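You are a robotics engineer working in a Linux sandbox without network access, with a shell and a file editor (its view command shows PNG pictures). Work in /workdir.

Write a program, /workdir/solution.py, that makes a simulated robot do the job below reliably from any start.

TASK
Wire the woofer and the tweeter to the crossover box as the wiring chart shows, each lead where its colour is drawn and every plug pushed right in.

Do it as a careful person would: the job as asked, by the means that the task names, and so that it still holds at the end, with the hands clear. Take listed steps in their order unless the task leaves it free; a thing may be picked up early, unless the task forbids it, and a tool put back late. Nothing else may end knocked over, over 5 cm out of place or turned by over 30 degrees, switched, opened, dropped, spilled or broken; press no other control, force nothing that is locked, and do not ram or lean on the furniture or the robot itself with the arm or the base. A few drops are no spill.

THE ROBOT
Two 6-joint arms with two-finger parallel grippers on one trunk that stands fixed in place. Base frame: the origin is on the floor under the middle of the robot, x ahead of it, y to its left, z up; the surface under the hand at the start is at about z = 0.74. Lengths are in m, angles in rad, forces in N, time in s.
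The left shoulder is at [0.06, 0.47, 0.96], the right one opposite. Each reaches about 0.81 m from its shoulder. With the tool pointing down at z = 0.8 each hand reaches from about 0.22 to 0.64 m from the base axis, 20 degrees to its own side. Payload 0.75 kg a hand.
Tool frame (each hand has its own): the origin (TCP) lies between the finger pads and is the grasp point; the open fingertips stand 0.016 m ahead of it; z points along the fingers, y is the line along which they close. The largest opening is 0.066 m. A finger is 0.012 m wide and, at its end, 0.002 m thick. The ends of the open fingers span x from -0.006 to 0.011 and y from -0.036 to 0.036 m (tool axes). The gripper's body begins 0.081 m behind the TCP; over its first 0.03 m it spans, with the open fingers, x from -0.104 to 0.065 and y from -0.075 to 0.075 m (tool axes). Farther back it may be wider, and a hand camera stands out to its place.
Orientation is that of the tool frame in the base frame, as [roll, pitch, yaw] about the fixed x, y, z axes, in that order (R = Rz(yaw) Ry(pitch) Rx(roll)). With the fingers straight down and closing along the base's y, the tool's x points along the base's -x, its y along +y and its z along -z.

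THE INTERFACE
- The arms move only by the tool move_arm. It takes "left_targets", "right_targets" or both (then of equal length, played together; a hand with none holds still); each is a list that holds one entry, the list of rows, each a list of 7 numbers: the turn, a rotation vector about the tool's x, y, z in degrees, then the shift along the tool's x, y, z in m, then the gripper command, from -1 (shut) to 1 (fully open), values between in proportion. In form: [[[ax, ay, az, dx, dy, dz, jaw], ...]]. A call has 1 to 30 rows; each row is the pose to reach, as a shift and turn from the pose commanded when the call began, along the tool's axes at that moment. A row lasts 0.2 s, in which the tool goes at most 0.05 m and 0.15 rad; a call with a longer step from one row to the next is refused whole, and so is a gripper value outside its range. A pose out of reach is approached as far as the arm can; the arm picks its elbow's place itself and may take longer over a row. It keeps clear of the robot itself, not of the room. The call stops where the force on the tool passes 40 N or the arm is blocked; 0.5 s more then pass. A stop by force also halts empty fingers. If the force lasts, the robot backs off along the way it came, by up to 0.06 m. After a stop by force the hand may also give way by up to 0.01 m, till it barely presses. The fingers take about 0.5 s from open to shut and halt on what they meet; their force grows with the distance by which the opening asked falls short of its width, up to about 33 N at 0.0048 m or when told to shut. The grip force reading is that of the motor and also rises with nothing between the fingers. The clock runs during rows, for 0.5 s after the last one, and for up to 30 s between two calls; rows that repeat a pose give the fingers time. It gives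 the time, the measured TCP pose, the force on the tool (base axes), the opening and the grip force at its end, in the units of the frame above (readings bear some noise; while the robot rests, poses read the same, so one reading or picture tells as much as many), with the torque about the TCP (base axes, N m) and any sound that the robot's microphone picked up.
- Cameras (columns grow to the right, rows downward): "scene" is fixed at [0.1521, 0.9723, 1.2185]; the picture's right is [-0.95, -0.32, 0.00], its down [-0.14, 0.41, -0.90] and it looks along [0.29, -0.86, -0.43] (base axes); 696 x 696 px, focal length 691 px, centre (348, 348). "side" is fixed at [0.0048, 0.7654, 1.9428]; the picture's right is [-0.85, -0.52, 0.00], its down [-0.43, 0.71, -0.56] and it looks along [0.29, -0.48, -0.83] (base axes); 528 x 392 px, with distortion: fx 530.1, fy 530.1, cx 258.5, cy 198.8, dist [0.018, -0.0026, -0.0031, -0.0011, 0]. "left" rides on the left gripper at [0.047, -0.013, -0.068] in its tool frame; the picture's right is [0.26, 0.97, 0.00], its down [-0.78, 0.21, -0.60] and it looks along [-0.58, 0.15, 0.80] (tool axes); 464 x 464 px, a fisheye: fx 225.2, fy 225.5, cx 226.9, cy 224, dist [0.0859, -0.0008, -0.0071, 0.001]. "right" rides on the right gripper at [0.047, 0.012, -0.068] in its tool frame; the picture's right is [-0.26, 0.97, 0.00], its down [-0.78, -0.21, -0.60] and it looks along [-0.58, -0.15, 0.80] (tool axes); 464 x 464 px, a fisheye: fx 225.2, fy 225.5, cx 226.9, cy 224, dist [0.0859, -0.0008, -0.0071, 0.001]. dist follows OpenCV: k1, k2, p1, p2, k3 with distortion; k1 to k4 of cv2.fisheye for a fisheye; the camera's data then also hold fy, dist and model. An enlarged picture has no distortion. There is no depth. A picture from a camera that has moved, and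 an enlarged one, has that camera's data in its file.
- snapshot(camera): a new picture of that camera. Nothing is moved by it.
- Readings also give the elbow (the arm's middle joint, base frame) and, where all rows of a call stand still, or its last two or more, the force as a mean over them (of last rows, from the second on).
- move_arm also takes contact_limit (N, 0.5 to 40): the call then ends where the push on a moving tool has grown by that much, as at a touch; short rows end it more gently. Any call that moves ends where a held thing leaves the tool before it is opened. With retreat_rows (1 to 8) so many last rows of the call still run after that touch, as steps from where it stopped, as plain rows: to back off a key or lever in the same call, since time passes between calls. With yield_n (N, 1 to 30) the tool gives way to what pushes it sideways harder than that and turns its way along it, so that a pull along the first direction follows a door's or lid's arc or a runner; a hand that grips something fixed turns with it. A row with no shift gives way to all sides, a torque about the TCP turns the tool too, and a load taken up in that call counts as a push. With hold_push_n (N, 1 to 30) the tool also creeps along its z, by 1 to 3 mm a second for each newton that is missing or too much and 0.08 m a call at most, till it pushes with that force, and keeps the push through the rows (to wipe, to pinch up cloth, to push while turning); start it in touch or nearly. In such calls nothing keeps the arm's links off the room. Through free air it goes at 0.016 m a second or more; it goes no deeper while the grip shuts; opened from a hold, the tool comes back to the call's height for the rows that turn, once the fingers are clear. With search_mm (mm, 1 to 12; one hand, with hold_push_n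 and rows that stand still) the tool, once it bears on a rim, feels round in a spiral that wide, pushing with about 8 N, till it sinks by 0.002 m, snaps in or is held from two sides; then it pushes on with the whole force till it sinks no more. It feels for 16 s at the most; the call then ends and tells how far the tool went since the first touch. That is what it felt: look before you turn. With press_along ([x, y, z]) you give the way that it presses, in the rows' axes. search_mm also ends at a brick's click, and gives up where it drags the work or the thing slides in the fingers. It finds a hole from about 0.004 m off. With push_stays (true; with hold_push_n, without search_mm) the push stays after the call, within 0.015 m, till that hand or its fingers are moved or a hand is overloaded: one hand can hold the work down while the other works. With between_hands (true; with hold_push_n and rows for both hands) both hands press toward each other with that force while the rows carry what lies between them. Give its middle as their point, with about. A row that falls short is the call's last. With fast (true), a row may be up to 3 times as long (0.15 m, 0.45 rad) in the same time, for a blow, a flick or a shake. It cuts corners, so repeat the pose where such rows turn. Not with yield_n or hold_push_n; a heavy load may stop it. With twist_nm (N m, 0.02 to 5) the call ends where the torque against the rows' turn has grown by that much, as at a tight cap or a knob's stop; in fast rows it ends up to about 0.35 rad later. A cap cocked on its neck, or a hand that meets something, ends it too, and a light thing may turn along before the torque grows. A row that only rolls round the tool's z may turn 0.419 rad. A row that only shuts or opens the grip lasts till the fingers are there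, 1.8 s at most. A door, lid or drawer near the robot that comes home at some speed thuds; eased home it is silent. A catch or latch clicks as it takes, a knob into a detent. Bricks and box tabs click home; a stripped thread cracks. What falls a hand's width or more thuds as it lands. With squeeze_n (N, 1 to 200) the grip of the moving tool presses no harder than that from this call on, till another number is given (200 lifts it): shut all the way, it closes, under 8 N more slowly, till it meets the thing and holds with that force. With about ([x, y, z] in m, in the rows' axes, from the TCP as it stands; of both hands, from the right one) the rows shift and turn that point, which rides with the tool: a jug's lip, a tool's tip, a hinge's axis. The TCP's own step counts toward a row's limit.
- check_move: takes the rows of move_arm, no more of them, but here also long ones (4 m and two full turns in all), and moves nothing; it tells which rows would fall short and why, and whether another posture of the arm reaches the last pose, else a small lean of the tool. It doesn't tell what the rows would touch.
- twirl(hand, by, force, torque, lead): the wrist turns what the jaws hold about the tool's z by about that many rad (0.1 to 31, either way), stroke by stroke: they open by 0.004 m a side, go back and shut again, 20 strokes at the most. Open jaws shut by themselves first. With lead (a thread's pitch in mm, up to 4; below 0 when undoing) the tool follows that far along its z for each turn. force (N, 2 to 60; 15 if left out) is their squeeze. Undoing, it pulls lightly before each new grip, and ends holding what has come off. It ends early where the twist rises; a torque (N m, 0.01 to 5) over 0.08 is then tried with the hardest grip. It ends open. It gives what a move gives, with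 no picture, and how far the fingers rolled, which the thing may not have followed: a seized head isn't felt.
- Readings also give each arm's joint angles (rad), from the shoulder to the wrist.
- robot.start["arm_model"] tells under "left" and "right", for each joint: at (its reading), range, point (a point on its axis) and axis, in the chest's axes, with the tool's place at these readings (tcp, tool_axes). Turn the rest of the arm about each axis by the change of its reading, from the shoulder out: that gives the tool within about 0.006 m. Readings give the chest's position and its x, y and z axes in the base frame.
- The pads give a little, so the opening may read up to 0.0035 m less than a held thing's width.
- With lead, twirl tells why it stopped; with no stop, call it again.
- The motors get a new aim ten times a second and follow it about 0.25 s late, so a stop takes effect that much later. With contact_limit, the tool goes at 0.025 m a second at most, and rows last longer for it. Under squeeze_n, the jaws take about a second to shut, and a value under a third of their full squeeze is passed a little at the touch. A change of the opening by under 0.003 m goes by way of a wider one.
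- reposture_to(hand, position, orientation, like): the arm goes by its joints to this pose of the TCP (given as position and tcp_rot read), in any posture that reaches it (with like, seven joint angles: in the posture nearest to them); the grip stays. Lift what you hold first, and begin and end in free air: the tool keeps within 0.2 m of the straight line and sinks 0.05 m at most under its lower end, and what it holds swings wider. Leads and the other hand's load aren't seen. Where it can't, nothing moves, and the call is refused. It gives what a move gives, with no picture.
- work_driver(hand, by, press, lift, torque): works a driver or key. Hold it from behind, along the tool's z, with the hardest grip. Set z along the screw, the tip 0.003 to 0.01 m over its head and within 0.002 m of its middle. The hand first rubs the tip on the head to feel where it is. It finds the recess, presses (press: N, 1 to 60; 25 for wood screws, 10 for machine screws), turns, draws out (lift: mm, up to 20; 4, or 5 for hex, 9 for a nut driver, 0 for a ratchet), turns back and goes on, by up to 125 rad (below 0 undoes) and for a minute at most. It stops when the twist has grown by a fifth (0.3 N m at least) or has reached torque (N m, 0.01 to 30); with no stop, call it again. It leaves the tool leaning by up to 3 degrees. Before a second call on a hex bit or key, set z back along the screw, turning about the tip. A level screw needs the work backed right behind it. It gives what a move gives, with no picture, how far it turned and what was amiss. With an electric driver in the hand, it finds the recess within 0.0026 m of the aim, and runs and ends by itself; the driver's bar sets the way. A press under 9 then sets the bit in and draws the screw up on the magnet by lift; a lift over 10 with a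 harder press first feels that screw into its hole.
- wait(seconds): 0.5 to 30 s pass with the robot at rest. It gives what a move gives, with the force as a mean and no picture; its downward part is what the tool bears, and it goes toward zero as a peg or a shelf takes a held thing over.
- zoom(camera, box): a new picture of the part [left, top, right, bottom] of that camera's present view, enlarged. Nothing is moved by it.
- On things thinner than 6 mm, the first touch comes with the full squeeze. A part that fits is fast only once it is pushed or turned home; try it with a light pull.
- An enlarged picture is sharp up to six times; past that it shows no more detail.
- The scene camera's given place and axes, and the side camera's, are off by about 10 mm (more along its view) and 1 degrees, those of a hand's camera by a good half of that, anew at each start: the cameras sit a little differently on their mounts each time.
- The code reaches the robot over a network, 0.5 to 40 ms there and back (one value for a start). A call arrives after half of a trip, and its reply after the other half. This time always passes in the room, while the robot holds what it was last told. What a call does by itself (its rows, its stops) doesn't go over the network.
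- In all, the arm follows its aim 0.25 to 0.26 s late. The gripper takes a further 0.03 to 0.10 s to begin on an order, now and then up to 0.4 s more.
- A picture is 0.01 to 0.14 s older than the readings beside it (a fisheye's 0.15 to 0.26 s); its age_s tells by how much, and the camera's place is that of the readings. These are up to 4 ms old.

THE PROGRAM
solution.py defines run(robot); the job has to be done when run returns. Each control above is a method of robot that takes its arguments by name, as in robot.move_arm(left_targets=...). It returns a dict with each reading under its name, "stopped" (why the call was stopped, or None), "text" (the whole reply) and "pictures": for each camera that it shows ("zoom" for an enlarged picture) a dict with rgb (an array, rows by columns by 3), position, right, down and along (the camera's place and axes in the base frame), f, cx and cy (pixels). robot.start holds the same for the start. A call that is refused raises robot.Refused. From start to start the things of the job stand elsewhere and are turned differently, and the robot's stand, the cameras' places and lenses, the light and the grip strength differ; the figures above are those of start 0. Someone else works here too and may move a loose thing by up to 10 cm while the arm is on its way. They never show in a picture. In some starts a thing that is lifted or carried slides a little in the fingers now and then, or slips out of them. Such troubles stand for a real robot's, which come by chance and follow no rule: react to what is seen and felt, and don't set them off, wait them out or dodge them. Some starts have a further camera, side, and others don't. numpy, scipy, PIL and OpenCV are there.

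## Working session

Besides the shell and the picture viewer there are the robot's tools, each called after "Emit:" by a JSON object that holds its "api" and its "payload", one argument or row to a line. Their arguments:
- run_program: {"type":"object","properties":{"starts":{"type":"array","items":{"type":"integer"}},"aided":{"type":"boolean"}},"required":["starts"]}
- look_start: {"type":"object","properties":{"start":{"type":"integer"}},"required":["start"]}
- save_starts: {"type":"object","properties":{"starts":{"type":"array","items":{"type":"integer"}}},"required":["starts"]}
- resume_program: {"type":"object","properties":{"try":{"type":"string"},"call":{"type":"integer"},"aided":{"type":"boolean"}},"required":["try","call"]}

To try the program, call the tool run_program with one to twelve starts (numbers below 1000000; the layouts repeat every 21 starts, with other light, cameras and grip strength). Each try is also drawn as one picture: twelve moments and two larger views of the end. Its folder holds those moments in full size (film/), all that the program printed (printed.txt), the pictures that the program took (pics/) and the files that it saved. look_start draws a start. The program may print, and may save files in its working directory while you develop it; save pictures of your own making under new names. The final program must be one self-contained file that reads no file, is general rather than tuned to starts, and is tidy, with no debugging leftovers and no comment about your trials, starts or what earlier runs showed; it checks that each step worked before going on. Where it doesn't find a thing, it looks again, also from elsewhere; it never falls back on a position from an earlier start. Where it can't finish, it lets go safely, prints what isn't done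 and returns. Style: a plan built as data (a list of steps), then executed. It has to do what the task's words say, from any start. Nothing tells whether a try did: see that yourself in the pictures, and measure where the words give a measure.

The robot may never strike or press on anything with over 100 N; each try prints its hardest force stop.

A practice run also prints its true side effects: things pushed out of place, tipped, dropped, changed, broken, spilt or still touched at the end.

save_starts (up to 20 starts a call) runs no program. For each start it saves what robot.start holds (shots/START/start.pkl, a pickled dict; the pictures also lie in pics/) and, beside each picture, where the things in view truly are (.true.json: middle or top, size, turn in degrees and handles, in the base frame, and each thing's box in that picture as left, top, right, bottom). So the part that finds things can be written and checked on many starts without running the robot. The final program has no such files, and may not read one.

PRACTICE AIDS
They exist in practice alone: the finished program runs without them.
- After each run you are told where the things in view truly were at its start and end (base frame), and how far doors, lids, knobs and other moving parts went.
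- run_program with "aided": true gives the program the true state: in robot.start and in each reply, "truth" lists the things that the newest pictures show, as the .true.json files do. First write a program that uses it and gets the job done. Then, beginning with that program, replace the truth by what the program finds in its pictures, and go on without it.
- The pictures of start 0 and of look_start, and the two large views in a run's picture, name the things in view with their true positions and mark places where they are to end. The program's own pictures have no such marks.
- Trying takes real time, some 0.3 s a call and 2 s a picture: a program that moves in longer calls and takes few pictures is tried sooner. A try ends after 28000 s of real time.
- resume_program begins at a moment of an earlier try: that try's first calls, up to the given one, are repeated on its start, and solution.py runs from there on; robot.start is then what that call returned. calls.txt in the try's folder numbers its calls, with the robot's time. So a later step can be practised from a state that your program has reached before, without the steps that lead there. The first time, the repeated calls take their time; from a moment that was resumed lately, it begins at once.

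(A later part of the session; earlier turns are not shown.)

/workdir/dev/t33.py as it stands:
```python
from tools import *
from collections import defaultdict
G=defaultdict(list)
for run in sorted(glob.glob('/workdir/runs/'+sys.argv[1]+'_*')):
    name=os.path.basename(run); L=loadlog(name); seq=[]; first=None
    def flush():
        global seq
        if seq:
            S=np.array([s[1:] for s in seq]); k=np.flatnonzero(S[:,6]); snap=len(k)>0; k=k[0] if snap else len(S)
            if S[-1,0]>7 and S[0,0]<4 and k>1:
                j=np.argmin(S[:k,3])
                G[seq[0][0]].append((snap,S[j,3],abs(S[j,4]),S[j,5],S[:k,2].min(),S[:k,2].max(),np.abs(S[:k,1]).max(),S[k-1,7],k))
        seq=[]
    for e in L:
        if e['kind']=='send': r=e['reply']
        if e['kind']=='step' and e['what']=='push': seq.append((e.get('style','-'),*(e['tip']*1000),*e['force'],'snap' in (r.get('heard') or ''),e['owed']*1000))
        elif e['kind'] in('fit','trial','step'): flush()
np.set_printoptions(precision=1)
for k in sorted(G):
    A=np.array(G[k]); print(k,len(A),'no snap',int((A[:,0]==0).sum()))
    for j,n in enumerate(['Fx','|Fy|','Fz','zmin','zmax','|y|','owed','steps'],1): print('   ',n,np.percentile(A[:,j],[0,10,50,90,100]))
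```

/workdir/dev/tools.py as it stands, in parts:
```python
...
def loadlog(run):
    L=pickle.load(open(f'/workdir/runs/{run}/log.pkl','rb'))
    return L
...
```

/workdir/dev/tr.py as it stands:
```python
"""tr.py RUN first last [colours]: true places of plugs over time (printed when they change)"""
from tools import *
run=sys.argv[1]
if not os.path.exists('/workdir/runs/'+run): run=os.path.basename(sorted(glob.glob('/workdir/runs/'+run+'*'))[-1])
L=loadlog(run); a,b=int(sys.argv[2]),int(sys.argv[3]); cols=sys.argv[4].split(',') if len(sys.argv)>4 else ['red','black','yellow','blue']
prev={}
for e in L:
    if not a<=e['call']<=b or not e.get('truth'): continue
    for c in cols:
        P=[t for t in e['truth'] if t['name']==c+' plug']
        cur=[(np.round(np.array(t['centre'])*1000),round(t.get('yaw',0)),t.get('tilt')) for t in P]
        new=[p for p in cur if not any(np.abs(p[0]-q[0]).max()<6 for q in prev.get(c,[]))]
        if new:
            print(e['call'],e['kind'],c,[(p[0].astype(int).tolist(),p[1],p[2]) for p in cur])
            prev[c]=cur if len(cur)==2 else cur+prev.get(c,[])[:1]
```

Emit:
{"api": "run_program", "payload": {
  "starts": [49,59,100,101,102,103,104,105,106,107,108,109],
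  "aided": true
}}

```text
start 49: the program ran to its end; ended at 591 s after 395 calls; force stops 1, the hardest at 40 N; side effects: none; picture: runs/020_start49/film.png
truly, at the start (base frame, m): red test lead middle [0.333, 0.431, 0.743]; red plug middle [0.448, 0.436, 0.746], turned -108.0 degrees; red plug middle [0.424, 0.36, 0.746], turned -108.0 degrees; black test lead middle [0.308, 0.213, 0.743]; black plug middle [0.423, 0.218, 0.746], turned -108.0 degrees; black plug middle [0.398, 0.142, 0.746], turned -108.0 degrees; yellow test lead middle [0.295, 0.07, 0.743]; yellow plug middle [0.409, 0.082, 0.746], turned -105.0 degrees; yellow plug middle [0.389, 0.005, 0.746], turned -104.0 degrees; blue test lead middle [0.295, -0.148, 0.743]; blue plug middle [0.41, -0.139, 0.746], turned -106.0 degrees; blue plug middle [0.388, -0.216, 0.746], turned -106.0 degrees; woofer test box middle [0.588, 0.325, 0.784], turned -98.0 degrees; crossover box middle [0.6, 0.085, 0.782], turned -90.0 degrees; tweeter test box middle [0.587, -0.155, 0.784], turned -99.0 degrees
truly, at the end (base frame, m): red test lead middle [0.412, 0.27, 0.761]; red plug middle [0.506, 0.362, 0.78], turned -97.0 degrees; red plug middle [0.514, 0.175, 0.78], turned -90.0 degrees; black test lead middle [0.41, 0.219, 0.759]; black plug middle [0.5, 0.31, 0.78], turned -97.0 degrees; black plug middle [0.514, 0.123, 0.78], turned -90.0 degrees; yellow test lead middle [0.411, -0.053, 0.758]; yellow plug middle [0.514, 0.047, 0.78], turned -90.0 degrees; yellow plug middle [0.498, -0.167, 0.78], turned -99.0 degrees; blue test lead middle [0.405, -0.072, 0.772]; blue plug middle [0.514, -0.005, 0.78], turned -90.0 degrees; blue plug middle [0.506, -0.116, 0.78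], turned -172.0 degrees; thumb nut middle [0.36, -0.485, 0.747], turned -90.0 degrees; grey coil middle [0.44, -0.475, 0.749], turned -65.0 degrees; thumb nut middle [0.39, -0.56, 0.747], turned -90.0 degrees; thumb nut middle [0.46, -0.56, 0.747], turned -90.0 degrees
the red plug in LOW +: the left arm stopped in row 1 (left hand): the force on the tool passed its limit at 40 N (the readings are from after the stop); the commanded pose is now the measured one
All eight plugs are right in.

start 59: the program ran to its end; ended at 513 s after 353 calls; force stops 0; side effects: none; picture: runs/020_start59/film.png
truly, at the start (base frame, m): red test lead middle [0.293, 0.222, 0.743]; red plug middle [0.373, 0.304, 0.746], turned -65.0 degrees; red plug middle [0.407, 0.232, 0.746], turned -65.0 degrees; black test lead middle [0.358, 0.101, 0.743]; black plug middle [0.452, 0.166, 0.746], turned -76.0 degrees; black plug middle [0.472, 0.089, 0.746], turned -76.0 degrees; yellow test lead middle [0.317, -0.056, 0.743]; yellow plug middle [0.423, -0.011, 0.746], turned -87.0 degrees; yellow plug middle [0.427, -0.09, 0.746], turned -87.0 degrees; blue test lead middle [0.308, -0.203, 0.743]; blue plug middle [0.422, -0.212, 0.746], turned -115.0 degrees; blue plug middle [0.389, -0.285, 0.746], turned -115.0 degrees; tweeter test box middle [0.584, -0.221, 0.784], turned -90.0 degrees; crossover box middle [0.6, 0.035, 0.782], turned -90.0 degrees; woofer test box middle [0.593, 0.276, 0.784], turned -89.0 degrees
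truly, at the end (base frame, m): red test lead middle [0.409, 0.21, 0.761]; red plug middle [0.507, 0.3, 0.78], turned -88.0 degrees; red plug middle [0.514, 0.125, 0.78], turned -90.0 degrees; black test lead middle [0.411, 0.158, 0.759]; black plug middle [0.508, 0.248, 0.78], turned -88.0 degrees; black plug middle [0.514, 0.073, 0.78], turned -90.0 degrees; yellow test lead middle [0.417, -0.122, 0.762]; yellow plug middle [0.514, -0.003, 0.78], turned -90.0 degrees; yellow plug middle [0.498, -0.247, 0.78], turned -90.0 degrees; blue test lead middle [0.402, -0.133, 0.763]; blue plug middle [0.514, -0.055, 0.78], turned -90.0 degrees; blue plug middle [0.498, -0.195, 0.78], turned -90.0 degrees; thumb nut middle [0.36, -0.535, 0.747], turned -90.0 degrees; grey coil middle [0.44, -0.525, 0.749], turned -65.0 degrees; thumb nut middle [0.39, -0.61, 0.747], turned -90.0 degrees; new diaphragm middle [0.385, 0.655, 0.748], turned -98.0 degrees
All eight plugs are right in.

start 100: the program ran to its end; ended at 557 s after 378 calls; force stops 0; side effects: none; picture: runs/020_start100/film.png
truly, at the start (base frame, m): red test lead middle [0.309, 0.138, 0.743]; red plug middle [0.391, 0.218, 0.746], turned -66.0 degrees; red plug middle [0.423, 0.145, 0.746], turned -66.0 degrees; black test lead middle [0.314, -0.042, 0.743]; black plug middle [0.381, 0.051, 0.746], turned -56.0 degrees; black plug middle [0.426, -0.015, 0.746], turned -56.0 degrees; yellow test lead middle [0.349, -0.208, 0.743]; yellow plug middle [0.452, -0.155, 0.746], turned -83.0 degrees; yellow plug middle [0.461, -0.234, 0.746], turned -83.0 degrees; blue test lead middle [0.324, -0.404, 0.743]; blue plug middle [0.418, -0.338, 0.746], turned -75.0 degrees; blue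 plug middle [0.438, -0.415, 0.746], turned -75.0 degrees; tweeter test box middle [0.584, -0.315, 0.784], turned -89.0 degrees; crossover box middle [0.585, -0.069, 0.782], turned -94.0 degrees; woofer test box middle [0.576, 0.177, 0.784], turned -92.0 degrees
truly, at the end (base frame, m): red test lead middle [0.398, 0.107, 0.761]; red plug middle [0.491, 0.205, 0.78], turned -91.0 degrees; red plug middle [0.506, 0.027, 0.78], turned -94.0 degrees; black test lead middle [0.397, 0.068, 0.759]; black plug middle [0.489, 0.153, 0.78], turned -91.0 degrees; black plug middle [0.502, -0.025, 0.78], turned -94.0 degrees; yellow test lead middle [0.409, -0.221, 0.763]; yellow plug middle [0.497, -0.1, 0.78], turned -94.0 degrees; yellow plug middle [0.499, -0.343, 0.78], turned -89.0 degrees; blue test lead middle [0.393, -0.22, 0.759]; blue plug middle [0.493, -0.152, 0.78], turned -94.0 degrees; blue plug middle [0.497, -0.291, 0.78], turned -89.0 degrees; new diaphragm middle [0.385, 0.555, 0.748], turned -98.0 degrees; thumb nut middle [0.36, -0.635, 0.747], turned -90.0 degrees; grey coil middle [0.44, -0.625, 0.749], turned -65.0 degrees; reject tray middle [0.525, 0.535, 0.752], turned -90.0 degrees
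All eight plugs are right in.

start 101: the program ran to its end; ended at 523 s after 356 calls; force stops 0; side effects: none; picture: runs/020_start101/film.png
truly, at the start (base frame, m): red test lead middle [0.293, 0.222, 0.743]; red plug middle [0.373, 0.304, 0.746], turned -65.0 degrees; red plug middle [0.407, 0.232, 0.746], turned -65.0 degrees; black test lead middle [0.358, 0.101, 0.743]; black plug middle [0.452, 0.166, 0.746], turned -76.0 degrees; black plug middle [0.472, 0.089, 0.746], turned -76.0 degrees; yellow test lead middle [0.317, -0.056, 0.743]; yellow plug middle [0.423, -0.011, 0.746], turned -87.0 degrees; yellow plug middle [0.427, -0.09, 0.746], turned -87.0 degrees; blue test lead middle [0.308, -0.203, 0.743]; blue plug middle [0.422, -0.212, 0.746], turned -115.0 degrees; blue plug middle [0.389, -0.285, 0.746], turned -115.0 degrees; tweeter test box middle [0.584, -0.221, 0.784], turned -90.0 degrees; woofer test box middle [0.593, 0.276, 0.784], turned -89.0 degrees; crossover box middle [0.6, 0.035, 0.782], turned -90.0 degrees; grey coil middle [0.44, -0.525, 0.749], turned -65.0 degrees
truly, at the end (base frame, m): red test lead middle [0.409, 0.21, 0.763]; red plug middle [0.507, 0.3, 0.78], turned -88.0 degrees; red plug middle [0.514, 0.125, 0.78], turned -90.0 degrees; black test lead middle [0.411, 0.157, 0.759]; black plug middle [0.508, 0.248, 0.78], turned -89.0 degrees; black plug middle [0.514, 0.073, 0.78], turned -90.0 degrees; yellow test lead middle [0.416, -0.122, 0.765]; yellow plug middle [0.514, -0.003, 0.78], turned -90.0 degrees; yellow plug middle [0.498, -0.247, 0.78], turned -90.0 degrees; blue test lead middle [0.404, -0.142, 0.765]; blue plug middle [0.514, -0.055, 0.78], turned -89.0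 degrees; blue plug middle [0.498, -0.195, 0.78], turned -90.0 degrees; thumb nut middle [0.36, -0.535, 0.747], turned -90.0 degrees; grey coil middle [0.44, -0.525, 0.749], turned -65.0 degrees; thumb nut middle [0.39, -0.61, 0.747], turned -90.0 degrees; thumb nut middle [0.46, -0.61, 0.747], turned -90.0 degrees
All eight plugs are right in.

start 102: the program ran to its end; ended at 641 s after 423 calls; force stops 0; side effects: none; picture: runs/020_start102/film.png
truly, at the start (base frame, m): red test lead middle [0.272, 0.303, 0.743]; red plug middle [0.352, 0.385, 0.746], turned -65.0 degrees; red plug middle [0.386, 0.313, 0.746], turned -65.0 degrees; black test lead middle [0.314, 0.108, 0.744]; black plug middle [0.403, 0.182, 0.746], turned -70.0 degrees; black plug middle [0.427, 0.104, 0.746], turned -71.0 degrees; yellow test lead middle [0.361, 0.042, 0.743]; yellow plug middle [0.474, 0.02, 0.746], turned -121.0 degrees; yellow plug middle [0.432, -0.048, 0.746], turned -121.0 degrees; blue test lead middle [0.35, -0.216, 0.743]; blue plug middle [0.463, -0.197, 0.746], turned -101.0 degrees; blue plug middle [0.448, -0.275, 0.746], turned -101.0 degrees; tweeter test box middle [0.593, -0.159, 0.784], turned -89.0 degrees; woofer test box middle [0.581, 0.32, 0.784], turned -85.0 degrees; crossover box middle [0.6, 0.085, 0.782], turned -90.0 degrees
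truly, at the end (base frame, m): red test lead middle [0.402, 0.25, 0.76]; red plug middle [0.493, 0.338, 0.78], turned -85.0 degrees; red plug middle [0.514, 0.175, 0.78], turned -90.0 degrees; black test lead middle [0.405, 0.199, 0.758]; black plug middle [0.497, 0.286, 0.78], turned -85.0 degrees; black plug middle [0.514, 0.123, 0.78], turned -90.0 degrees; yellow test lead middle [0.42, -0.069, 0.762]; yellow plug middle [0.514, 0.047, 0.78], turned -90.0 degrees; yellow plug middle [0.508, -0.186, 0.78], turned -89.0 degrees; blue test lead middle [0.406, -0.067, 0.761]; blue plug middle [0.514, -0.005, 0.78], turned -90.0 degrees; blue plug middle [0.507, -0.134, 0.78], turned -89.0 degrees; thumb nut middle [0.36, -0.485, 0.747], turned -90.0 degrees; grey coil middle [0.44, -0.475, 0.749], turned -65.0 degrees; thumb nut middle [0.39, -0.56, 0.747], turned -90.0 degrees; thumb nut middle [0.46, -0.56, 0.747], turned -90.0 degrees
the red plug in LOW +: the left hand bears on something
the red plug in LOW +: the left hand bears on something
the red plug in LOW +: the left hand bears on something
the red plug in LOW +: the left hand bears on something
All eight plugs are right in.

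start 103: the program ran to its end; ended at 540 s after 360 calls; force stops 0; side effects: none; picture: runs/020_start103/film.png
truly, at the start (base frame, m): red test lead middle [0.284, 0.233, 0.743]; red plug middle [0.38, 0.296, 0.746], turned -77.0 degrees; red plug middle [0.397, 0.218, 0.746], turned -77.0 degrees; black test lead middle [0.337, 0.061, 0.743]; black plug middle [0.412, 0.148, 0.746], turned -61.0 degrees; black plug middle [0.45, 0.078, 0.746], turned -61.0 degrees; yellow test lead middle [0.323, -0.089, 0.743]; yellow plug middle [0.427, -0.041, 0.746], turned -86.0 degrees; yellow plug middle [0.433, -0.12, 0.746], turned -86.0 degrees; blue test lead middle [0.309, -0.231, 0.743]; blue plug middle [0.421, -0.257, 0.746], turned -124.0 degrees; blue plug middle [0.377, -0.323, 0.746], turned -123.0 degrees; crossover box middle [0.576, -0.013, 0.782], turned -89.0 degrees; woofer test box middle [0.588, 0.222, 0.784], turned -88.0 degrees; tweeter test box middle [0.584, -0.265, 0.784], turned -103.0 degrees
truly, at the end (base frame, m): red test lead middle [0.393, 0.159, 0.76]; red plug middle [0.501, 0.244, 0.78], turned -87.0 degrees; red plug middle [0.488, 0.076, 0.78], turned -89.0 degrees; black test lead middle [0.396, 0.108, 0.759]; black plug middle [0.503, 0.192, 0.78], turned -87.0 degrees; black plug middle [0.489, 0.024, 0.78], turned -89.0 degrees; yellow test lead middle [0.397, -0.155, 0.761]; yellow plug middle [0.491, -0.052, 0.78], turned -89.0 degrees; yellow plug middle [0.494, -0.271, 0.78], turned -103.0 degrees; blue test lead middle [0.395, -0.155, 0.76]; blue plug middle [0.492, -0.104, 0.78], turned -89.0 degrees; blue plug middle [0.506, -0.221, 0.78], turned -103.0 degrees; thumb nut middle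 [0.36, -0.585, 0.747], turned -90.0 degrees; grey coil middle [0.44, -0.575, 0.749], turned -65.0 degrees; new diaphragm middle [0.385, 0.605, 0.748], turned -98.0 degrees; thumb nut middle [0.39, -0.66, 0.747], turned -90.0 degrees
All eight plugs are right in.

start 104: the program ran to its end; ended at 580 s after 409 calls; force stops 0; side effects: none; picture: runs/020_start104/film.png
truly, at the start (base frame, m): red test lead middle [0.282, 0.198, 0.743]; red plug middle [0.37, 0.272, 0.746], turned -70.0 degrees; red plug middle [0.397, 0.197, 0.746], turned -70.0 degrees; black test lead middle [0.255, 0.024, 0.744]; black plug middle [0.355, 0.081, 0.746], turned -77.0 degrees; black plug middle [0.368, 0.004, 0.746], turned -84.0 degrees; yellow test lead middle [0.251, -0.078, 0.743]; yellow plug middle [0.364, -0.074, 0.746], turned -111.0 degrees; yellow plug middle [0.34, -0.154, 0.746], turned -110.0 degrees; blue test lead middle [0.28, -0.221, 0.743]; blue plug middle [0.392, -0.195, 0.746], turned -97.0 degrees; blue plug middle [0.381, -0.275, 0.746], turned -97.0 degrees; crossover box middle [0.537, -0.022, 0.782], turned -88.0 degrees; tweeter test box middle [0.528, -0.282, 0.784], turned -94.0 degrees; woofer test box middle [0.541, 0.237, 0.784], turned -88.0 degrees
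truly, at the end (base frame, m): red test lead middle [0.334, 0.085, 0.76]; red plug middle [0.42, 0.173, 0.78], turned -62.0 degrees; red plug middle [0.451, 0.043, 0.78], turned -86.0 degrees; black test lead middle [0.349, 0.037, 0.765]; black plug middle [0.444, 0.126, 0.78], turned -62.0 degrees; black plug middle [0.455, -0.009, 0.78], turned -86.0 degrees; yellow test lead middle [0.353, -0.187, 0.764]; yellow plug middle [0.459, -0.085, 0.78], turned -86.0 degrees; yellow plug middle [0.44, -0.301, 0.78], turned -95.0 degrees; blue test lead middle [0.35, -0.186, 0.76]; blue plug middle [0.463, -0.137, 0.78], turned -86.0 degrees; blue plug middle [0.444, -0.25, 0.78], turned -94.0 degrees; thumb nut middle [0.31, -0.585, 0.747], turned -90.0 degrees; grey coil middle [0.39, -0.575, 0.749], turned -65.0 degrees; new diaphragm middle [0.335, 0.605, 0.748], turned -98.0 degrees; cream coil middle [0.485, -0.555, 0.753], turned -105.0 degrees
the red plug in LOW +: the left hand is held down
letting go: the left arm stopped in row 3 (left hand): the arm was blocked; the commanded pose is now the measured one
a look at woofer: the socket woofer + is not in sight
a look at woofer: the socket woofer + is not in sight
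All eight plugs are right in.

start 105: the program ran to its end; ended at 514 s after 354 calls; force stops 0; side effects: none; picture: runs/020_start105/film.png
truly, at the start (base frame, m): red test lead middle [0.346, 0.389, 0.743]; red plug middle [0.413, 0.482, 0.746], turned -56.0 degrees; red plug middle [0.457, 0.415, 0.746], turned -56.0 degrees; black test lead middle [0.321, 0.172, 0.743]; black plug middle [0.385, 0.268, 0.746], turned -54.0 degrees; black plug middle [0.432, 0.203, 0.746], turned -54.0 degrees; yellow test lead middle [0.337, 0.053, 0.743]; yellow plug middle [0.441, 0.101, 0.746], turned -85.0 degrees; yellow plug middle [0.447, 0.022, 0.746], turned -85.0 degrees; blue test lead middle [0.26, -0.128, 0.742]; blue plug middle [0.357, -0.067, 0.746], turned -78.0 degrees; blue plug middle [0.374, -0.145, 0.746], turned -78.0 degrees; woofer test box middle [0.595, 0.369, 0.784], turned -86.0 degrees; crossover box middle [0.573, 0.135, 0.782], turned -90.0 degrees; tweeter test box middle [0.597, -0.122, 0.784], turned -89.0 degrees
truly, at the end (base frame, m): red test lead middle [0.396, 0.309, 0.759]; red plug middle [0.508, 0.389, 0.78], turned -86.0 degrees; red plug middle [0.487, 0.226, 0.78], turned -90.0 degrees; black test lead middle [0.398, 0.258, 0.759]; black plug middle [0.511, 0.337, 0.78], turned -86.0 degrees; black plug middle [0.487, 0.174, 0.78], turned -90.0 degrees; yellow test lead middle [0.413, -0.029, 0.758]; yellow plug middle [0.487, 0.097, 0.78], turned -90.0 degrees; yellow plug middle [0.511, -0.148, 0.78], turned -90.0 degrees; blue test lead middle [0.396, -0.03, 0.759]; blue plug middle [0.487, 0.045, 0.78], turned -90.0 degrees; blue plug middle [0.51, -0.096, 0.78], turned -89.0 degrees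; thumb nut middle [0.36, -0.435, 0.747], turned -90.0 degrees; thumb nut middle [0.39, -0.51, 0.747], turned -90.0 degrees; grey coil middle [0.44, -0.425, 0.749], turned -65.0 degrees; thumb nut middle [0.46, -0.51, 0.747], turned -90.0 degrees
All eight plugs are right in.

start 106: the program ran to its end; ended at 536 s after 374 calls; force stops 0; side effects: none; picture: runs/020_start106/film.png
truly, at the start (base frame, m): red test lead middle [0.306, 0.187, 0.743]; red plug middle [0.399, 0.24, 0.746], turned -81.0 degrees; red plug middle [0.427, 0.166, 0.746], turned -85.0 degrees; black test lead middle [0.311, 0.172, 0.744]; black plug middle [0.423, 0.202, 0.746], turned -98.0 degrees; black plug middle [0.413, 0.121, 0.746], turned -95.0 degrees; yellow test lead middle [0.301, -0.121, 0.743]; yellow plug middle [0.391, -0.049, 0.746], turned -72.0 degrees; yellow plug middle [0.416, -0.125, 0.746], turned -72.0 degrees; blue test lead middle [0.283, -0.309, 0.743]; blue plug middle [0.364, -0.227, 0.746], turned -65.0 degrees; blue plug middle [0.397, -0.3, 0.746], turned -65.0 degrees; tweeter test box middle [0.532, -0.274, 0.784], turned -94.0 degrees; woofer test box middle [0.548, 0.227, 0.784], turned -92.0 degrees; crossover box middle [0.546, -0.009, 0.782], turned -89.0 degrees; cream coil middle [0.485, -0.555, 0.753], turned -105.0 degrees
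truly, at the end (base frame, m): red test lead middle [0.38, 0.127, 0.782]; red plug middle [0.463, 0.255, 0.78], turned -91.0 degrees; red plug middle [0.458, 0.079, 0.78], turned -89.0 degrees; black test lead middle [0.362, 0.114, 0.791]; black plug middle [0.462, 0.204, 0.78], turned -92.0 degrees; black plug middle [0.459, 0.027, 0.78], turned -89.0 degrees; yellow test lead middle [0.364, -0.166, 0.761]; yellow plug middle [0.461, -0.049, 0.78], turned -89.0 degrees; yellow plug middle [0.444, -0.293, 0.78], turned -94.0 degrees; blue test lead middle [0.353, -0.164, 0.757]; blue plug middle [0.462, -0.101, 0.78], turned -89.0 degrees; blue plug middle [0.448, -0.241, 0.78], turned -94.0 degrees; thumb nut middle [0.31, -0.585, 0.747], turned -90.0 degrees; grey coil middle [0.39, -0.575, 0.749], turned -65.0 degrees; new diaphragm middle [0.335, 0.605, 0.748], turned -98.0 degrees; cream coil middle [0.485, -0.555, 0.753], turned -105.0 degrees
All eight plugs are right in.

start 107: the program ran to its end; ended at 573 s after 382 calls; force stops 0; side effects: none; picture: runs/020_start107/film.png
truly, at the start (base frame, m): red test lead middle [0.401, 0.451, 0.743]; red plug middle [0.506, 0.498, 0.746], turned -87.0 degrees; red plug middle [0.511, 0.418, 0.746], turned -87.0 degrees; black test lead middle [0.336, 0.23, 0.743]; black plug middle [0.451, 0.234, 0.746], turned -109.0 degrees; black plug middle [0.425, 0.158, 0.746], turned -109.0 degrees; yellow test lead middle [0.355, 0.094, 0.743]; yellow plug middle [0.47, 0.098, 0.746], turned -109.0 degrees; yellow plug middle [0.444, 0.022, 0.746], turned -109.0 degrees; blue test lead middle [0.379, -0.035, 0.743]; blue plug middle [0.49, -0.061, 0.746], turned -124.0 degrees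; blue plug middle [0.446, -0.128, 0.746], turned -124.0 degrees; tweeter test box middle [0.644, -0.12, 0.784], turned -94.0 degrees; crossover box middle [0.65, 0.135, 0.782], turned -90.0 degrees; woofer test box middle [0.637, 0.381, 0.784], turned -93.0 degrees
truly, at the end (base frame, m): red test lead middle [0.46, 0.317, 0.761]; red plug middle [0.552, 0.411, 0.78], turned -93.0 degrees; red plug middle [0.564, 0.225, 0.78], turned -90.0 degrees; black test lead middle [0.459, 0.267, 0.759]; black plug middle [0.55, 0.359, 0.78], turned -93.0 degrees; black plug middle [0.564, 0.173, 0.78], turned -90.0 degrees; yellow test lead middle [0.468, -0.017, 0.764]; yellow plug middle [0.564, 0.097, 0.78], turned -90.0 degrees; yellow plug middle [0.557, -0.141, 0.78], turned -94.0 degrees; blue test lead middle [0.458, -0.017, 0.759]; blue plug middle [0.564, 0.045, 0.78], turned -90.0 degrees; blue plug middle [0.56, -0.089, 0.78], turned -94.0 degrees; thumb nut middle [0.41, -0.435, 0.747], turned -90.0 degrees; thumb nut middle [0.44, -0.51, 0.747], turned -90.0 degrees; grey coil middle [0.49, -0.425, 0.749], turned -65.0 degrees; thumb nut middle [0.51, -0.51, 0.747], turned -90.0 degrees
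All eight plugs are right in.

start 108: the program ran to its end; ended at 577 s after 405 calls; force stops 0; side effects: none; picture: runs/020_start108/film.png
truly, at the start (base frame, m): red test lead middle [0.316, 0.106, 0.743]; red plug middle [0.404, 0.18, 0.746], turned -70.0 degrees; red plug middle [0.431, 0.104, 0.746], turned -70.0 degrees; black test lead middle [0.272, -0.023, 0.743]; black plug middle [0.384, -0.003, 0.746], turned -97.0 degrees; black plug middle [0.372, -0.085, 0.747], turned -104.0 degrees; yellow test lead middle [0.32, -0.128, 0.743]; yellow plug middle [0.431, -0.126, 0.746], turned -110.0 degrees; yellow plug middle [0.411, -0.205, 0.746], turned -111.0 degrees; blue test lead middle [0.284, -0.259, 0.743]; blue plug middle [0.398, -0.251, 0.746], turned -106.0 degrees; blue plug middle [0.376, -0.328, 0.746], turned -106.0 degrees; woofer test box middle [0.6, 0.185, 0.784], turned -90.0 degrees; crossover box middle [0.588, -0.069, 0.782], turned -89.0 degrees
truly, at the end (base frame, m): red test lead middle [0.41, 0.117, 0.759]; red plug middle [0.514, 0.211, 0.78], turned -90.0 degrees; red plug middle [0.501, 0.02, 0.78], turned -89.0 degrees; black test lead middle [0.41, 0.067, 0.76]; black plug middle [0.514, 0.159, 0.78], turned -90.0 degrees; black plug middle [0.502, -0.032, 0.78], turned -89.0 degrees; yellow test lead middle [0.414, -0.227, 0.763]; yellow plug middle [0.503, -0.108, 0.78], turned -89.0 degrees; yellow plug middle [0.508, -0.347, 0.78], turned -93.0 degrees; blue test lead middle [0.403, -0.227, 0.761]; blue plug middle [0.503, -0.16, 0.78], turned -89.0 degrees; blue plug middle [0.51, -0.295, 0.78], turned -93.0 degrees; new diaphragm middle [0.385, 0.555, 0.748], turned -98.0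 degrees; thumb nut middle [0.36, -0.635, 0.747], turned -90.0 degrees; grey coil middle [0.44, -0.625, 0.749], turned -65.0 degrees; reject tray middle [0.525, 0.535, 0.752], turned -90.0 degrees
All eight plugs are right in.

start 109: the program ran to its end; ended at 506 s after 354 calls; force stops 0; side effects: none; picture: runs/020_start109/film.png
truly, at the start (base frame, m): red test lead middle [0.316, 0.208, 0.743]; red plug middle [0.402, 0.284, 0.746], turned -69.0 degrees; red plug middle [0.431, 0.209, 0.746], turned -69.0 degrees; black test lead middle [0.29, 0.049, 0.743]; black plug middle [0.391, 0.104, 0.746], turned -82.0 degrees; black plug middle [0.403, 0.025, 0.746], turned -82.0 degrees; yellow test lead middle [0.329, -0.106, 0.743]; yellow plug middle [0.408, -0.023, 0.746], turned -64.0 degrees; yellow plug middle [0.443, -0.095, 0.746], turned -64.0 degrees; blue test lead middle [0.294, -0.243, 0.743]; blue plug middle [0.401, -0.204, 0.746], turned -90.0 degrees; blue plug middle [0.401, -0.284, 0.746], turned -90.0 degrees; crossover box middle [0.583, 0.024, 0.782], turned -88.0 degrees; tweeter test box middle [0.585, -0.221, 0.784], turned -84.0 degrees; woofer test box middle [0.577, 0.271, 0.784], turned -90.0 degrees
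truly, at the end (base frame, m): red test lead middle [0.394, 0.203, 0.759]; red plug middle [0.491, 0.297, 0.78], turned -90.0 degrees; red plug middle [0.494, 0.11, 0.78], turned -88.0 degrees; black test lead middle [0.394, 0.152, 0.763]; black plug middle [0.491, 0.245, 0.78], turned -89.0 degrees; black plug middle [0.496, 0.058, 0.78], turned -88.0 degrees; yellow test lead middle [0.411, -0.14, 0.764]; yellow plug middle [0.499, -0.018, 0.78], turned -88.0 degrees; yellow plug middle [0.502, -0.256, 0.78], turned -84.0 degrees; blue test lead middle [0.396, -0.14, 0.76]; blue plug middle [0.501, -0.07, 0.78], turned -88.0 degrees; blue plug middle [0.497, -0.204, 0.78], turned -84.0 degrees; thumb nut middle [0.36, -0.535, 0.747], turned -90.0 degrees; grey coil middle [0.44, -0.525, 0.749], turned -65.0 degrees; thumb nut middle [0.39, -0.61, 0.747], turned -90.0 degrees; new diaphragm middle [0.385, 0.655, 0.748], turned -98.0 degrees
All eight plugs are right in.
```

```bash
cd /workdir/dev; python3 tl.py 020_start104 | sed -n '5,45p'; echo; python3 tl.py 020_start102 | grep -B3 -A3 TROUBLE | head -40; echo;  python3 tl.py 020_start49 | grep -B4 -A8 TROUBLE | head -30; python3 - <<'E'
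from tools import *
L=loadlog('020_start49')
for t in L[-1]['truth']:
    if 'blue' in t['name']: print(t)
E
python3 t33.py 020
```

```text
46 t=95 the red plug in woofer +
    49 hold left cost 0.09 lean -0 pitch 16 skew 0 op 25 at [375. 270.] 20
    65-79 run->[-2.2  0.1  0. ] push n=11 end [18.5  0.1  0.1] F [-12.   1.   1.] minFx -12 owed 6.8
    84 gap 0  0.89 [-0.1  0.   0.  -2.5  0.2 -0.2]
84 t=149 the black plug in woofer -
    86 hold left cost 0.09 lean -0 pitch 16 skew 0 op 25 at [359.  79.] 14
    102-116 run->[-2.6  1.   0.3] push n=11 end [18.   0.1 -0.1] F [-13.   1.   2.] minFx -13 owed 6.9
    121 gap 1  0.87 [-0.2  0.2  0.1 -9.  -0.   0.5]
121 t=200 the black plug in LOW -
    123 hold left cost 0.15 lean -10 pitch 16 skew 0 op 25 at [376.  14.] -53
    139-154 run->[-1.2  0.3  0.4] push n=12 end [18.2 -0.4  0.1] F [-14.   4.   2.] minFx -14 owed 10.6
    159 gap 3  0.85 [ 0.1  0.2  0.1 -4.7 -0.1  0.3]
159 t=255 the red plug in LOW +
    161 hold left cost 0.09 lean -0 pitch 16 skew 0 op 25 at [403. 198.] 0
    176 TROUBLE the red plug in LOW +: the left hand is held down
    178 STOP stopped in row 3 (left hand): the arm was blocked; the commanded pose is now the measured one
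    180 TROUBLE letting go: the left arm stopped in row 3 (left hand): the arm was blocked; the commanded pose is now the measured one
180 t=285 the red plug in LOW +
    184 hold left cost 0.09 lean -0 pitch 16 skew 0 op 25 at [404.  70.] 11
    199 pair 2  0.06 [ 2.8 -8.1  0.8 -0.   0.   0.1]
    206-222 run->[-2.6 -0.4 -0.4] push n=13 end [17.4 -0.7 -0.1] F [-13.   3.   0.] minFx -13 owed 12.5
    227 gap 2  0.98 [ 0.  -0.   0.1 -1.3  0.2  0. ]
227 t=344 the yellow plug in HIGH +
    230 hold right cost 0.09 lean 0 pitch 16 skew 0 op 25 at [368. -73.] -20
    246-261 run->[-2.3  0.5 -0.3] push n=12 end [17.9  0.3 -0.3] F [-17.  -4.   4.] minFx -17 owed 9.8
    266 gap 4  0.98 [-0.2  0.1 -0.  -0.3  0.  -0.7]
266 t=397 the blue plug in tweeter +
    268 hold right cost 0.10 lean 0 pitch 16 skew 0 op 25 at [ 385. -275.] -7
    284-299 run->[-2.2 -0.  -0.1] push n=12 end [18.1  0.5 -0.5] F [-18.  -1.   5.] minFx -18 owed 9.7
    304 gap 6  1.00 [-0.1  0.1 -0.   0.5 -0.  -0.6]
304 t=445 the yellow plug in tweeter -
    306 hold right cost 0.09 lean 0 pitch 16 skew 0 op 25 at [ 352. -164.] -30
    322-336 run->[-1.1  0.7  0.6] push n=11 end [18.3  0.5 -0.7] F [-21.  -4.   6.] minFx -21 owed 8.1
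    341 gap 7  1.00 [-0.1  0.3 -0.   0.2 -0.  -0.4]
341 t=489 the blue plug in HIGH -
    343 hold right cost 0.09 lean 0 pitch 16 skew 0 op 25 at [ 396. -195.] -8
    359-373 run->[-2.   1.   0.7] push n=11 end [17.8  0.4  0.3] F [-14.  -1.   3.] minFx -14 owed 7.7
    378 gap 5  0.98 [-0.2 -0.1 -0.  -1.   0.  -0.2]
378 t=534 a look at tweeter
    380 gap 6  1.00 [-0.1  0.1  0.  -2.   0.1  0.1]
    380 gap 7  0.89 [  0.2   0.2  -0.1 -14.7   0.   -1.2]

    84 gap 1  0.90 [ 0.1 -0.  -0.1 28.1 -0.1  0. ]
84 t=162 the red plug in LOW +
    86 hold left cost 0.09 lean -0 pitch 16 skew 0 op 25 at [387. 305.] 25
    95 TROUBLE the red plug in LOW +: the left hand bears on something
97 t=184 the red plug in LOW +
    99 hold left cost 0.00 lean 0 pitch 3 skew 0 op 25 at [387. 305.] 25
    110 TROUBLE the red plug in LOW +: the left hand bears on something
112 t=206 the red plug in LOW +
    114 hold left cost 0.09 lean -0 pitch 16 skew 0 op 25 at [387. 305.] 25
    123 TROUBLE the red plug in LOW +: the left hand bears on something
125 t=225 the red plug in LOW +
    127 hold left cost 0.00 lean 0 pitch 3 skew 0 op 25 at [388. 305.] 25
    136 TROUBLE the red plug in LOW +: the left hand bears on something
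138 t=245 the red plug in woofer +
    140 hold left cost 0.15 lean -0 pitch 16 skew 0 op 25 at [354. 378.] 25
    156-170 run->[-2.  -0.2 -0.3] push n=11 end [18.2 -0.2  0.6] F [-16.   2.   5.] minFx -16 owed 7.3

    118 gap 3  0.89 [-0.1  0.2 -0.  32.6  0.2  0.4]
118 t=193 the red plug in LOW +
    120 hold left cost 0.34 lean -0 pitch 16 skew 0 op 25 at [423. 358.] -18
    128 STOP stopped in row 1 (left hand): the force on the tool passed its limit at 40 N (the readings are from 
    128 TROUBLE the red plug in LOW +: the left arm stopped in row 1 (left hand): the force on the tool passed its limit at 40 N (the readings are from after the stop
    129 lay [424. 361. 748.] -> [439. 241.]
136 t=224 the red plug in LOW +
    140 hold left cost 0.00 lean 0 pitch 3 skew 0 op 25 at [441. 238.] 5
    149 lay [394. 234. 791.] -> [417. 234.]
    155 hold left cost 0.09 lean -0 pitch 16 skew 0 op 25 at [421. 231.] 0
    171-185 run->[-2.8  0.3  0.4] push n=11 end [17.7  0.2  0.1] F [-14.   2.   4.] minFx -14 owed 7.0
    190 gap 2  0.98 [ 0.   0.1  0.  -0.5  0.1  0.1]
190 t=299 the red plug in woofer +
{'name': 'blue test lead', 'centre': [0.405, -0.072, 0.772], 'corners': [[0.345, -0.066, 0.758], [0.359, -0.115, 0.762], [0.479, -0.112, 0.779], [0.487, -0.005, 0.78]], 'top_z': 0.785}
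{'name': 'blue plug', 'centre': [0.514, -0.005, 0.78], 'size': [0.012, 0.012, 0.058], 'yaw': -90.0, 'tilt': 90, 'foot_top_z': [0.772, 0.788]}
{'name': 'blue plug', 'centre': [0.506, -0.116, 0.78], 'size': [0.012, 0.012, 0.058], 'yaw': -172.0, 'tilt': 91, 'foot_top_z': [0.773, 0.786]}
- 96 no snap 1
    Fx [-21.5 -11.8  -9.9  -8.6  -6.2]
    |Fy| [ 0.   0.4  1.7  3.4 15.5]
    Fz [-1.2 -0.1  1.   2.8  9.6]
    zmin [-6.9 -0.7 -0.2  0.1  0.7]
    zmax [-0.1  0.2  0.5  0.9  1.4]
    |y| [0.2 0.4 0.6 1.1 2.3]
    owed [ 2.4  3.3  5.4  7.8 18. ]
    steps [ 7.  8.  9. 10. 16.]
```

```bash
cd /workdir/dev; cat gr.py; python3 gr.py 020_start104 160 181; python3 tr.py 020_start104 158 186 red,black; python3 show.py 020_start104 159:185 4 420
```

```text
"""gr.py RUN first last: moves in detail"""
from tools import *
run=sys.argv[1]; L=loadlog(run); a,b=int(sys.argv[2]),int(sys.argv[3]); F=None
for e in L:
    if e['kind']=='send': F=e['reply'][e['side']+'_wrist_force']; op=e['reply'][e['side']+'_grip_width']
    if not a<=e['call']<=b: continue
    if e['kind']=='go': print(e['call'],'go',(e['goal'][:3,3]*1000).round(),'off',((e['tool'][:3,3]-e['goal'][:3,3])*1000).round(1),'F',F,'op',round(op*1000,1))
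    if e['kind']=='fit' and e['what'] in('follow','hold'): print(e['call'],e['what'],f"{e['share']:.2f}",(e['pose'][:3,3]*1000).round(1),round(np.degrees(np.arctan2(e['pose'][1,0],e['pose'][0,0]))))
    if e['kind']=='trouble': print(e['call'],e['text'])
160 go [379. 198. 861.] off [ 0.8 -1.   0.4] F [0.6, -1.6, 1.4] op 66.0
162 go [381. 198. 828.] off [ 1.  -1.5  6.6] F [1.1, -0.7, 2.0] op 2.9
163 go [396. 198. 777.] off [-0.7  1.5  0.5] F [-3.1, 2.4, 1.5] op 2.9
165 follow 0.75 [402.7 206.  746.8] 0
166 go [397. 206. 772.] off [ 1.8 -3.5  0.7] F [1.7, -1.5, 2.9] op 24.5
167 go [401. 206. 758.] off [-2.2  0.9 -0.4] F [-3.1, 0.3, 12.2] op 24.7
168 follow 0.76 [407.3 201.5 746.9] -4
169 go [405. 202. 758.] off [-1.4 -0.5 -0.6] F [-9.7, 4.2, 8.2] op 25.2
170 follow 0.75 [407.6 201.4 746.6] -4
172 go [368. 205. 803.] off [ 0.6  3.  -3.7] F [2.4, -2.4, -3.9] op 10.9
173 hold 0.89 [371.8 207.4 788. ] -3
174 go [396.  61. 866.] off [ 11.7  22.6 -20. ] F [-0.8, 21.5, -12.7] op 10.9
176 the red plug in LOW +: the left hand is held down
180 go [380.  63. 865.] off [-14.1 -24.8  20.2] F [0.8, -0.3, -3.4] op 25.3
180 letting go: the left arm stopped in row 3 (left hand): the arm was blocked; the commanded pose is now the measured one
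181 go [310.  60. 920.] off [-1.5  2.1  1. ] F [2.7, -4.7, -1.8] op 66.0
158 send red [([455, 260, 780], -88, 90), ([399, 199, 746], -90, 90)]
158 send black [([456, 208, 780], -88, 90), ([450, 13, 780], -88, 90)]
164 send red [([455, 260, 780], -88, 90), ([400, 208, 746], -91, 90)]
167 send red [([455, 260, 780], -88, 90), ([404, 202, 746], -94, 90)]
172 send red [([455, 260, 780], -88, 90), ([368, 208, 788], -93, 91)]
174 send red [([432, 201, 785], -70, 88), ([407, 86, 834], -86, 90)]
174 send black [([450, 151, 787], -67, 82), ([450, 11, 780], -88, 90)]
175 send red [([429, 174, 798], -61, 84), ([424, 61, 856], -89, 90)]
175 send black [([455, 128, 800], -56, 77), ([455, -9, 780], -86, 90)]
178 send red [([420, 173, 780], -62, 90), ([391, 68, 825], -89, 89)]
178 send black [([444, 126, 781], -60, 86), ([455, -9, 780], -86, 90)]
179 send red [([420, 173, 780], -62, 90), ([401, 72, 746], -79, 90)]
8 pictures
```

View /workdir/tmp/m.jpg

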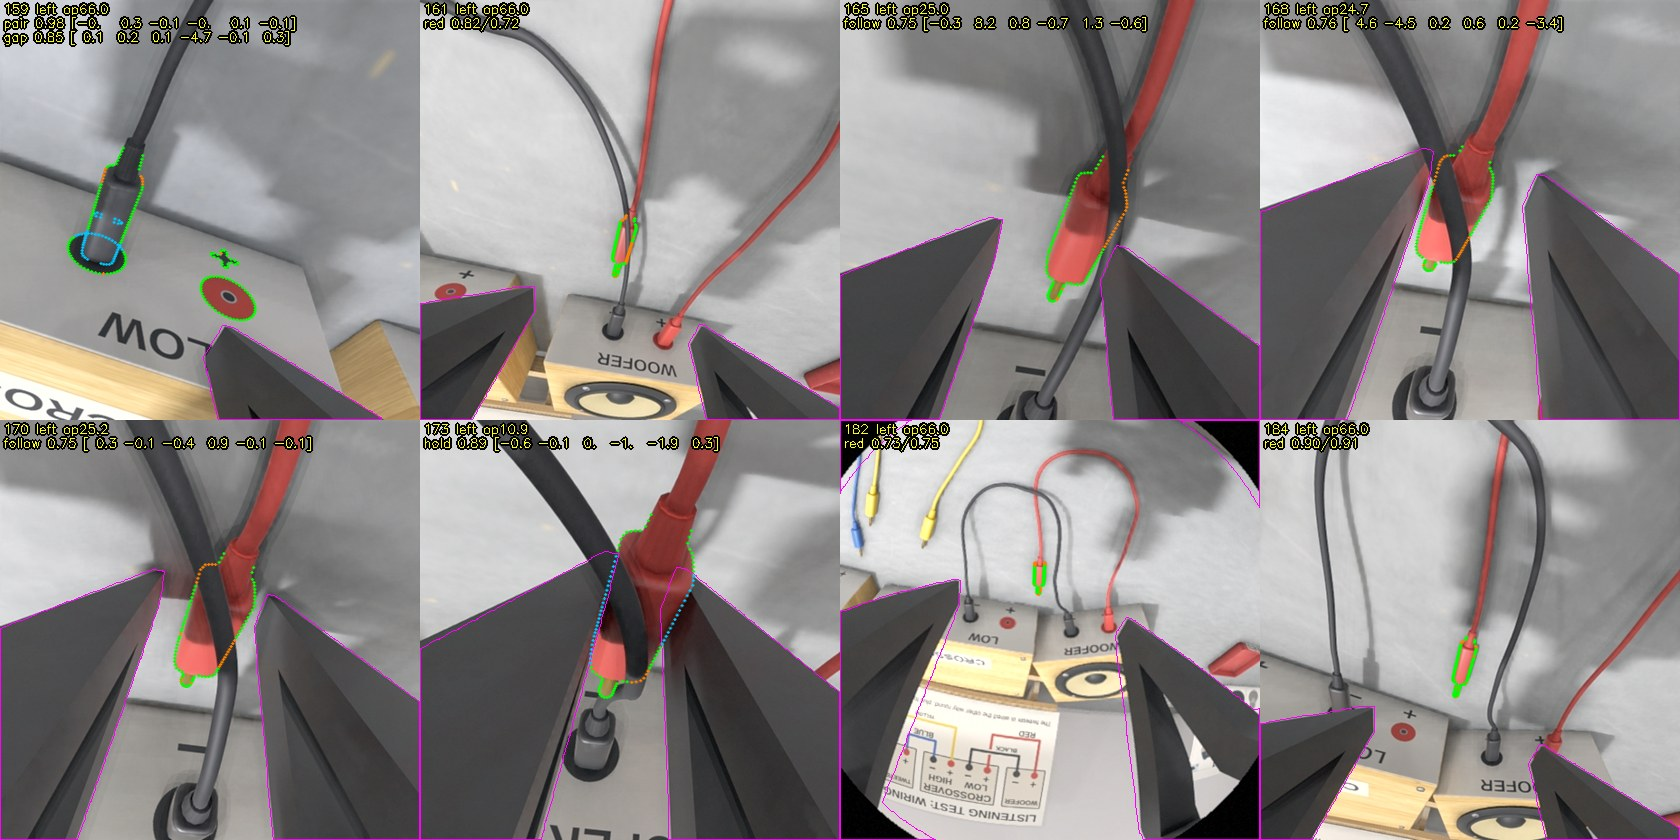

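```bash
cd /workdir/dev; python3 gr.py 020_start102 85 111; python3 gr.py 020_start49 119 130;  python3 - <<'E'
from tools import *
L=loadlog('020_start49')
for e in L:
    if e['kind']=='send' and 121<=e['call']<=129: r=e['reply']; print(e['call'],r['left_position'],r['left_wrist_force'],r['left_grip_width'],r['left_finger_force'])
E
python3 show.py 020_start102 86:110 4 420
```

```text
85 go [367. 297. 861.] off [-0.3 -0.2 -0.1] F [1.1, 0.1, 1.8] op 65.9
87 go [367. 296. 828.] off [-0.2  0.2  2.2] F [0.7, -0.3, 2.5] op 1.6
88 go [381. 302. 777.] off [ 1.5 -1.2 -0.1] F [-2.9, 2.4, 1.8] op 1.6
90 follow 0.98 [387.1 304.7 747.1] 25
91 go [382. 302. 772.] off [ 0.5 -0.8  0.8] F [1.2, 0.1, 1.6] op 25.4
92 go [385. 304. 758.] off [-0.4 -1.   2.3] F [-8.1, 2.6, 11.8] op 25.1
93 follow 0.95 [387.3 304.8 747. ] 25
95 the red plug in LOW +: the left hand bears on something
97 go [378. 303. 865.] off [ 1.2  3.3 -1.6] F [0.0, 0.1, -3.2] op 25.6
98 go [367. 296. 861.] off [ 0.5  0.  -1.4] F [1.5, -0.4, 1.7] op 65.7
100 go [385. 304. 827.] off [-1.1 -1.  -0.6] F [0.6, -1.2, 2.3] op 2.2
101 go [387. 305. 776.] off [-0.4 -0.8 -1.7] F [1.3, -1.0, 1.8] op 2.2
103 follow 0.97 [387.3 304.9 747.4] 25
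104 go [387. 305. 771.] off [0.1 0.  1. ] F [1.6, -0.5, 1.5] op 25.1
105 go [388. 305. 757.] off [ 0.3 -1.1  2.3] F [-5.0, 3.1, 9.9] op 24.7
106 follow 0.99 [387.1 305.  747.2] 25
107 go [388. 305. 757.] off [ 1.1 -1.5  2. ] F [-1.9, -1.6, 12.1] op 24.9
108 follow 0.96 [387.2 304.8 747.5] 25
110 the red plug in LOW +: the left hand bears on something
119 go [401. 367. 861.] off [-0.8 -1.   2.6] F [0.8, -1.5, 0.5] op 65.7
121 go [402. 365. 828.] off [ 1.9 -0.4  4.5] F [1.0, -0.7, 2.1] op 1.7
122 go [416. 361. 777.] off [-1.4 -1.4 -1.1] F [-3.6, 1.1, 2.1] op 1.7
124 follow 0.99 [421.9 358.5 747.7] -17
125 go [416. 360. 772.] off [ 0.3 -0.5 -0.4] F [-3.9, 1.4, 2.7] op 24.8
126 go [420. 359. 758.] off [1.4 0.2 0.7] F [-8.4, 2.2, 8.1] op 24.7
127 follow 0.99 [422.  358.2 747.8] -17
128 the red plug in LOW +: the left arm stopped in row 1 (left hand): the force on the tool passed its limit at 40 N (the readings are from after the stop); the commanded pose is now the measured one
130 go [438. 241. 825.] off [ 0.4  5.2 -1.5] F [-3.8, 3.5, 0.7] op 11.7
121 [0.3997, 0.3678, 0.8312] [1.0, -0.7, 2.1] 0.0017 0.0
122 [0.4101, 0.3616, 0.7748] [-3.6, 1.1, 2.1] 0.0017 0.1
123 [0.4123, 0.3599, 0.775] [-2.7, 0.7, 0.6] 0.0248 0.1
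125 [0.4125, 0.3622, 0.7706] [-3.9, 1.4, 2.7] 0.0248 0.1
126 [0.4173, 0.3615, 0.7577] [-8.4, 2.2, 8.1] 0.0247 0.0
128 [0.4186, 0.3633, 0.7577] [1.0, -1.9, 3.0] 0.0127 3.0
129 [0.4186, 0.3637, 0.7577] [2.5, -0.4, 1.1] 0.0117 27.0
7 pictures
```

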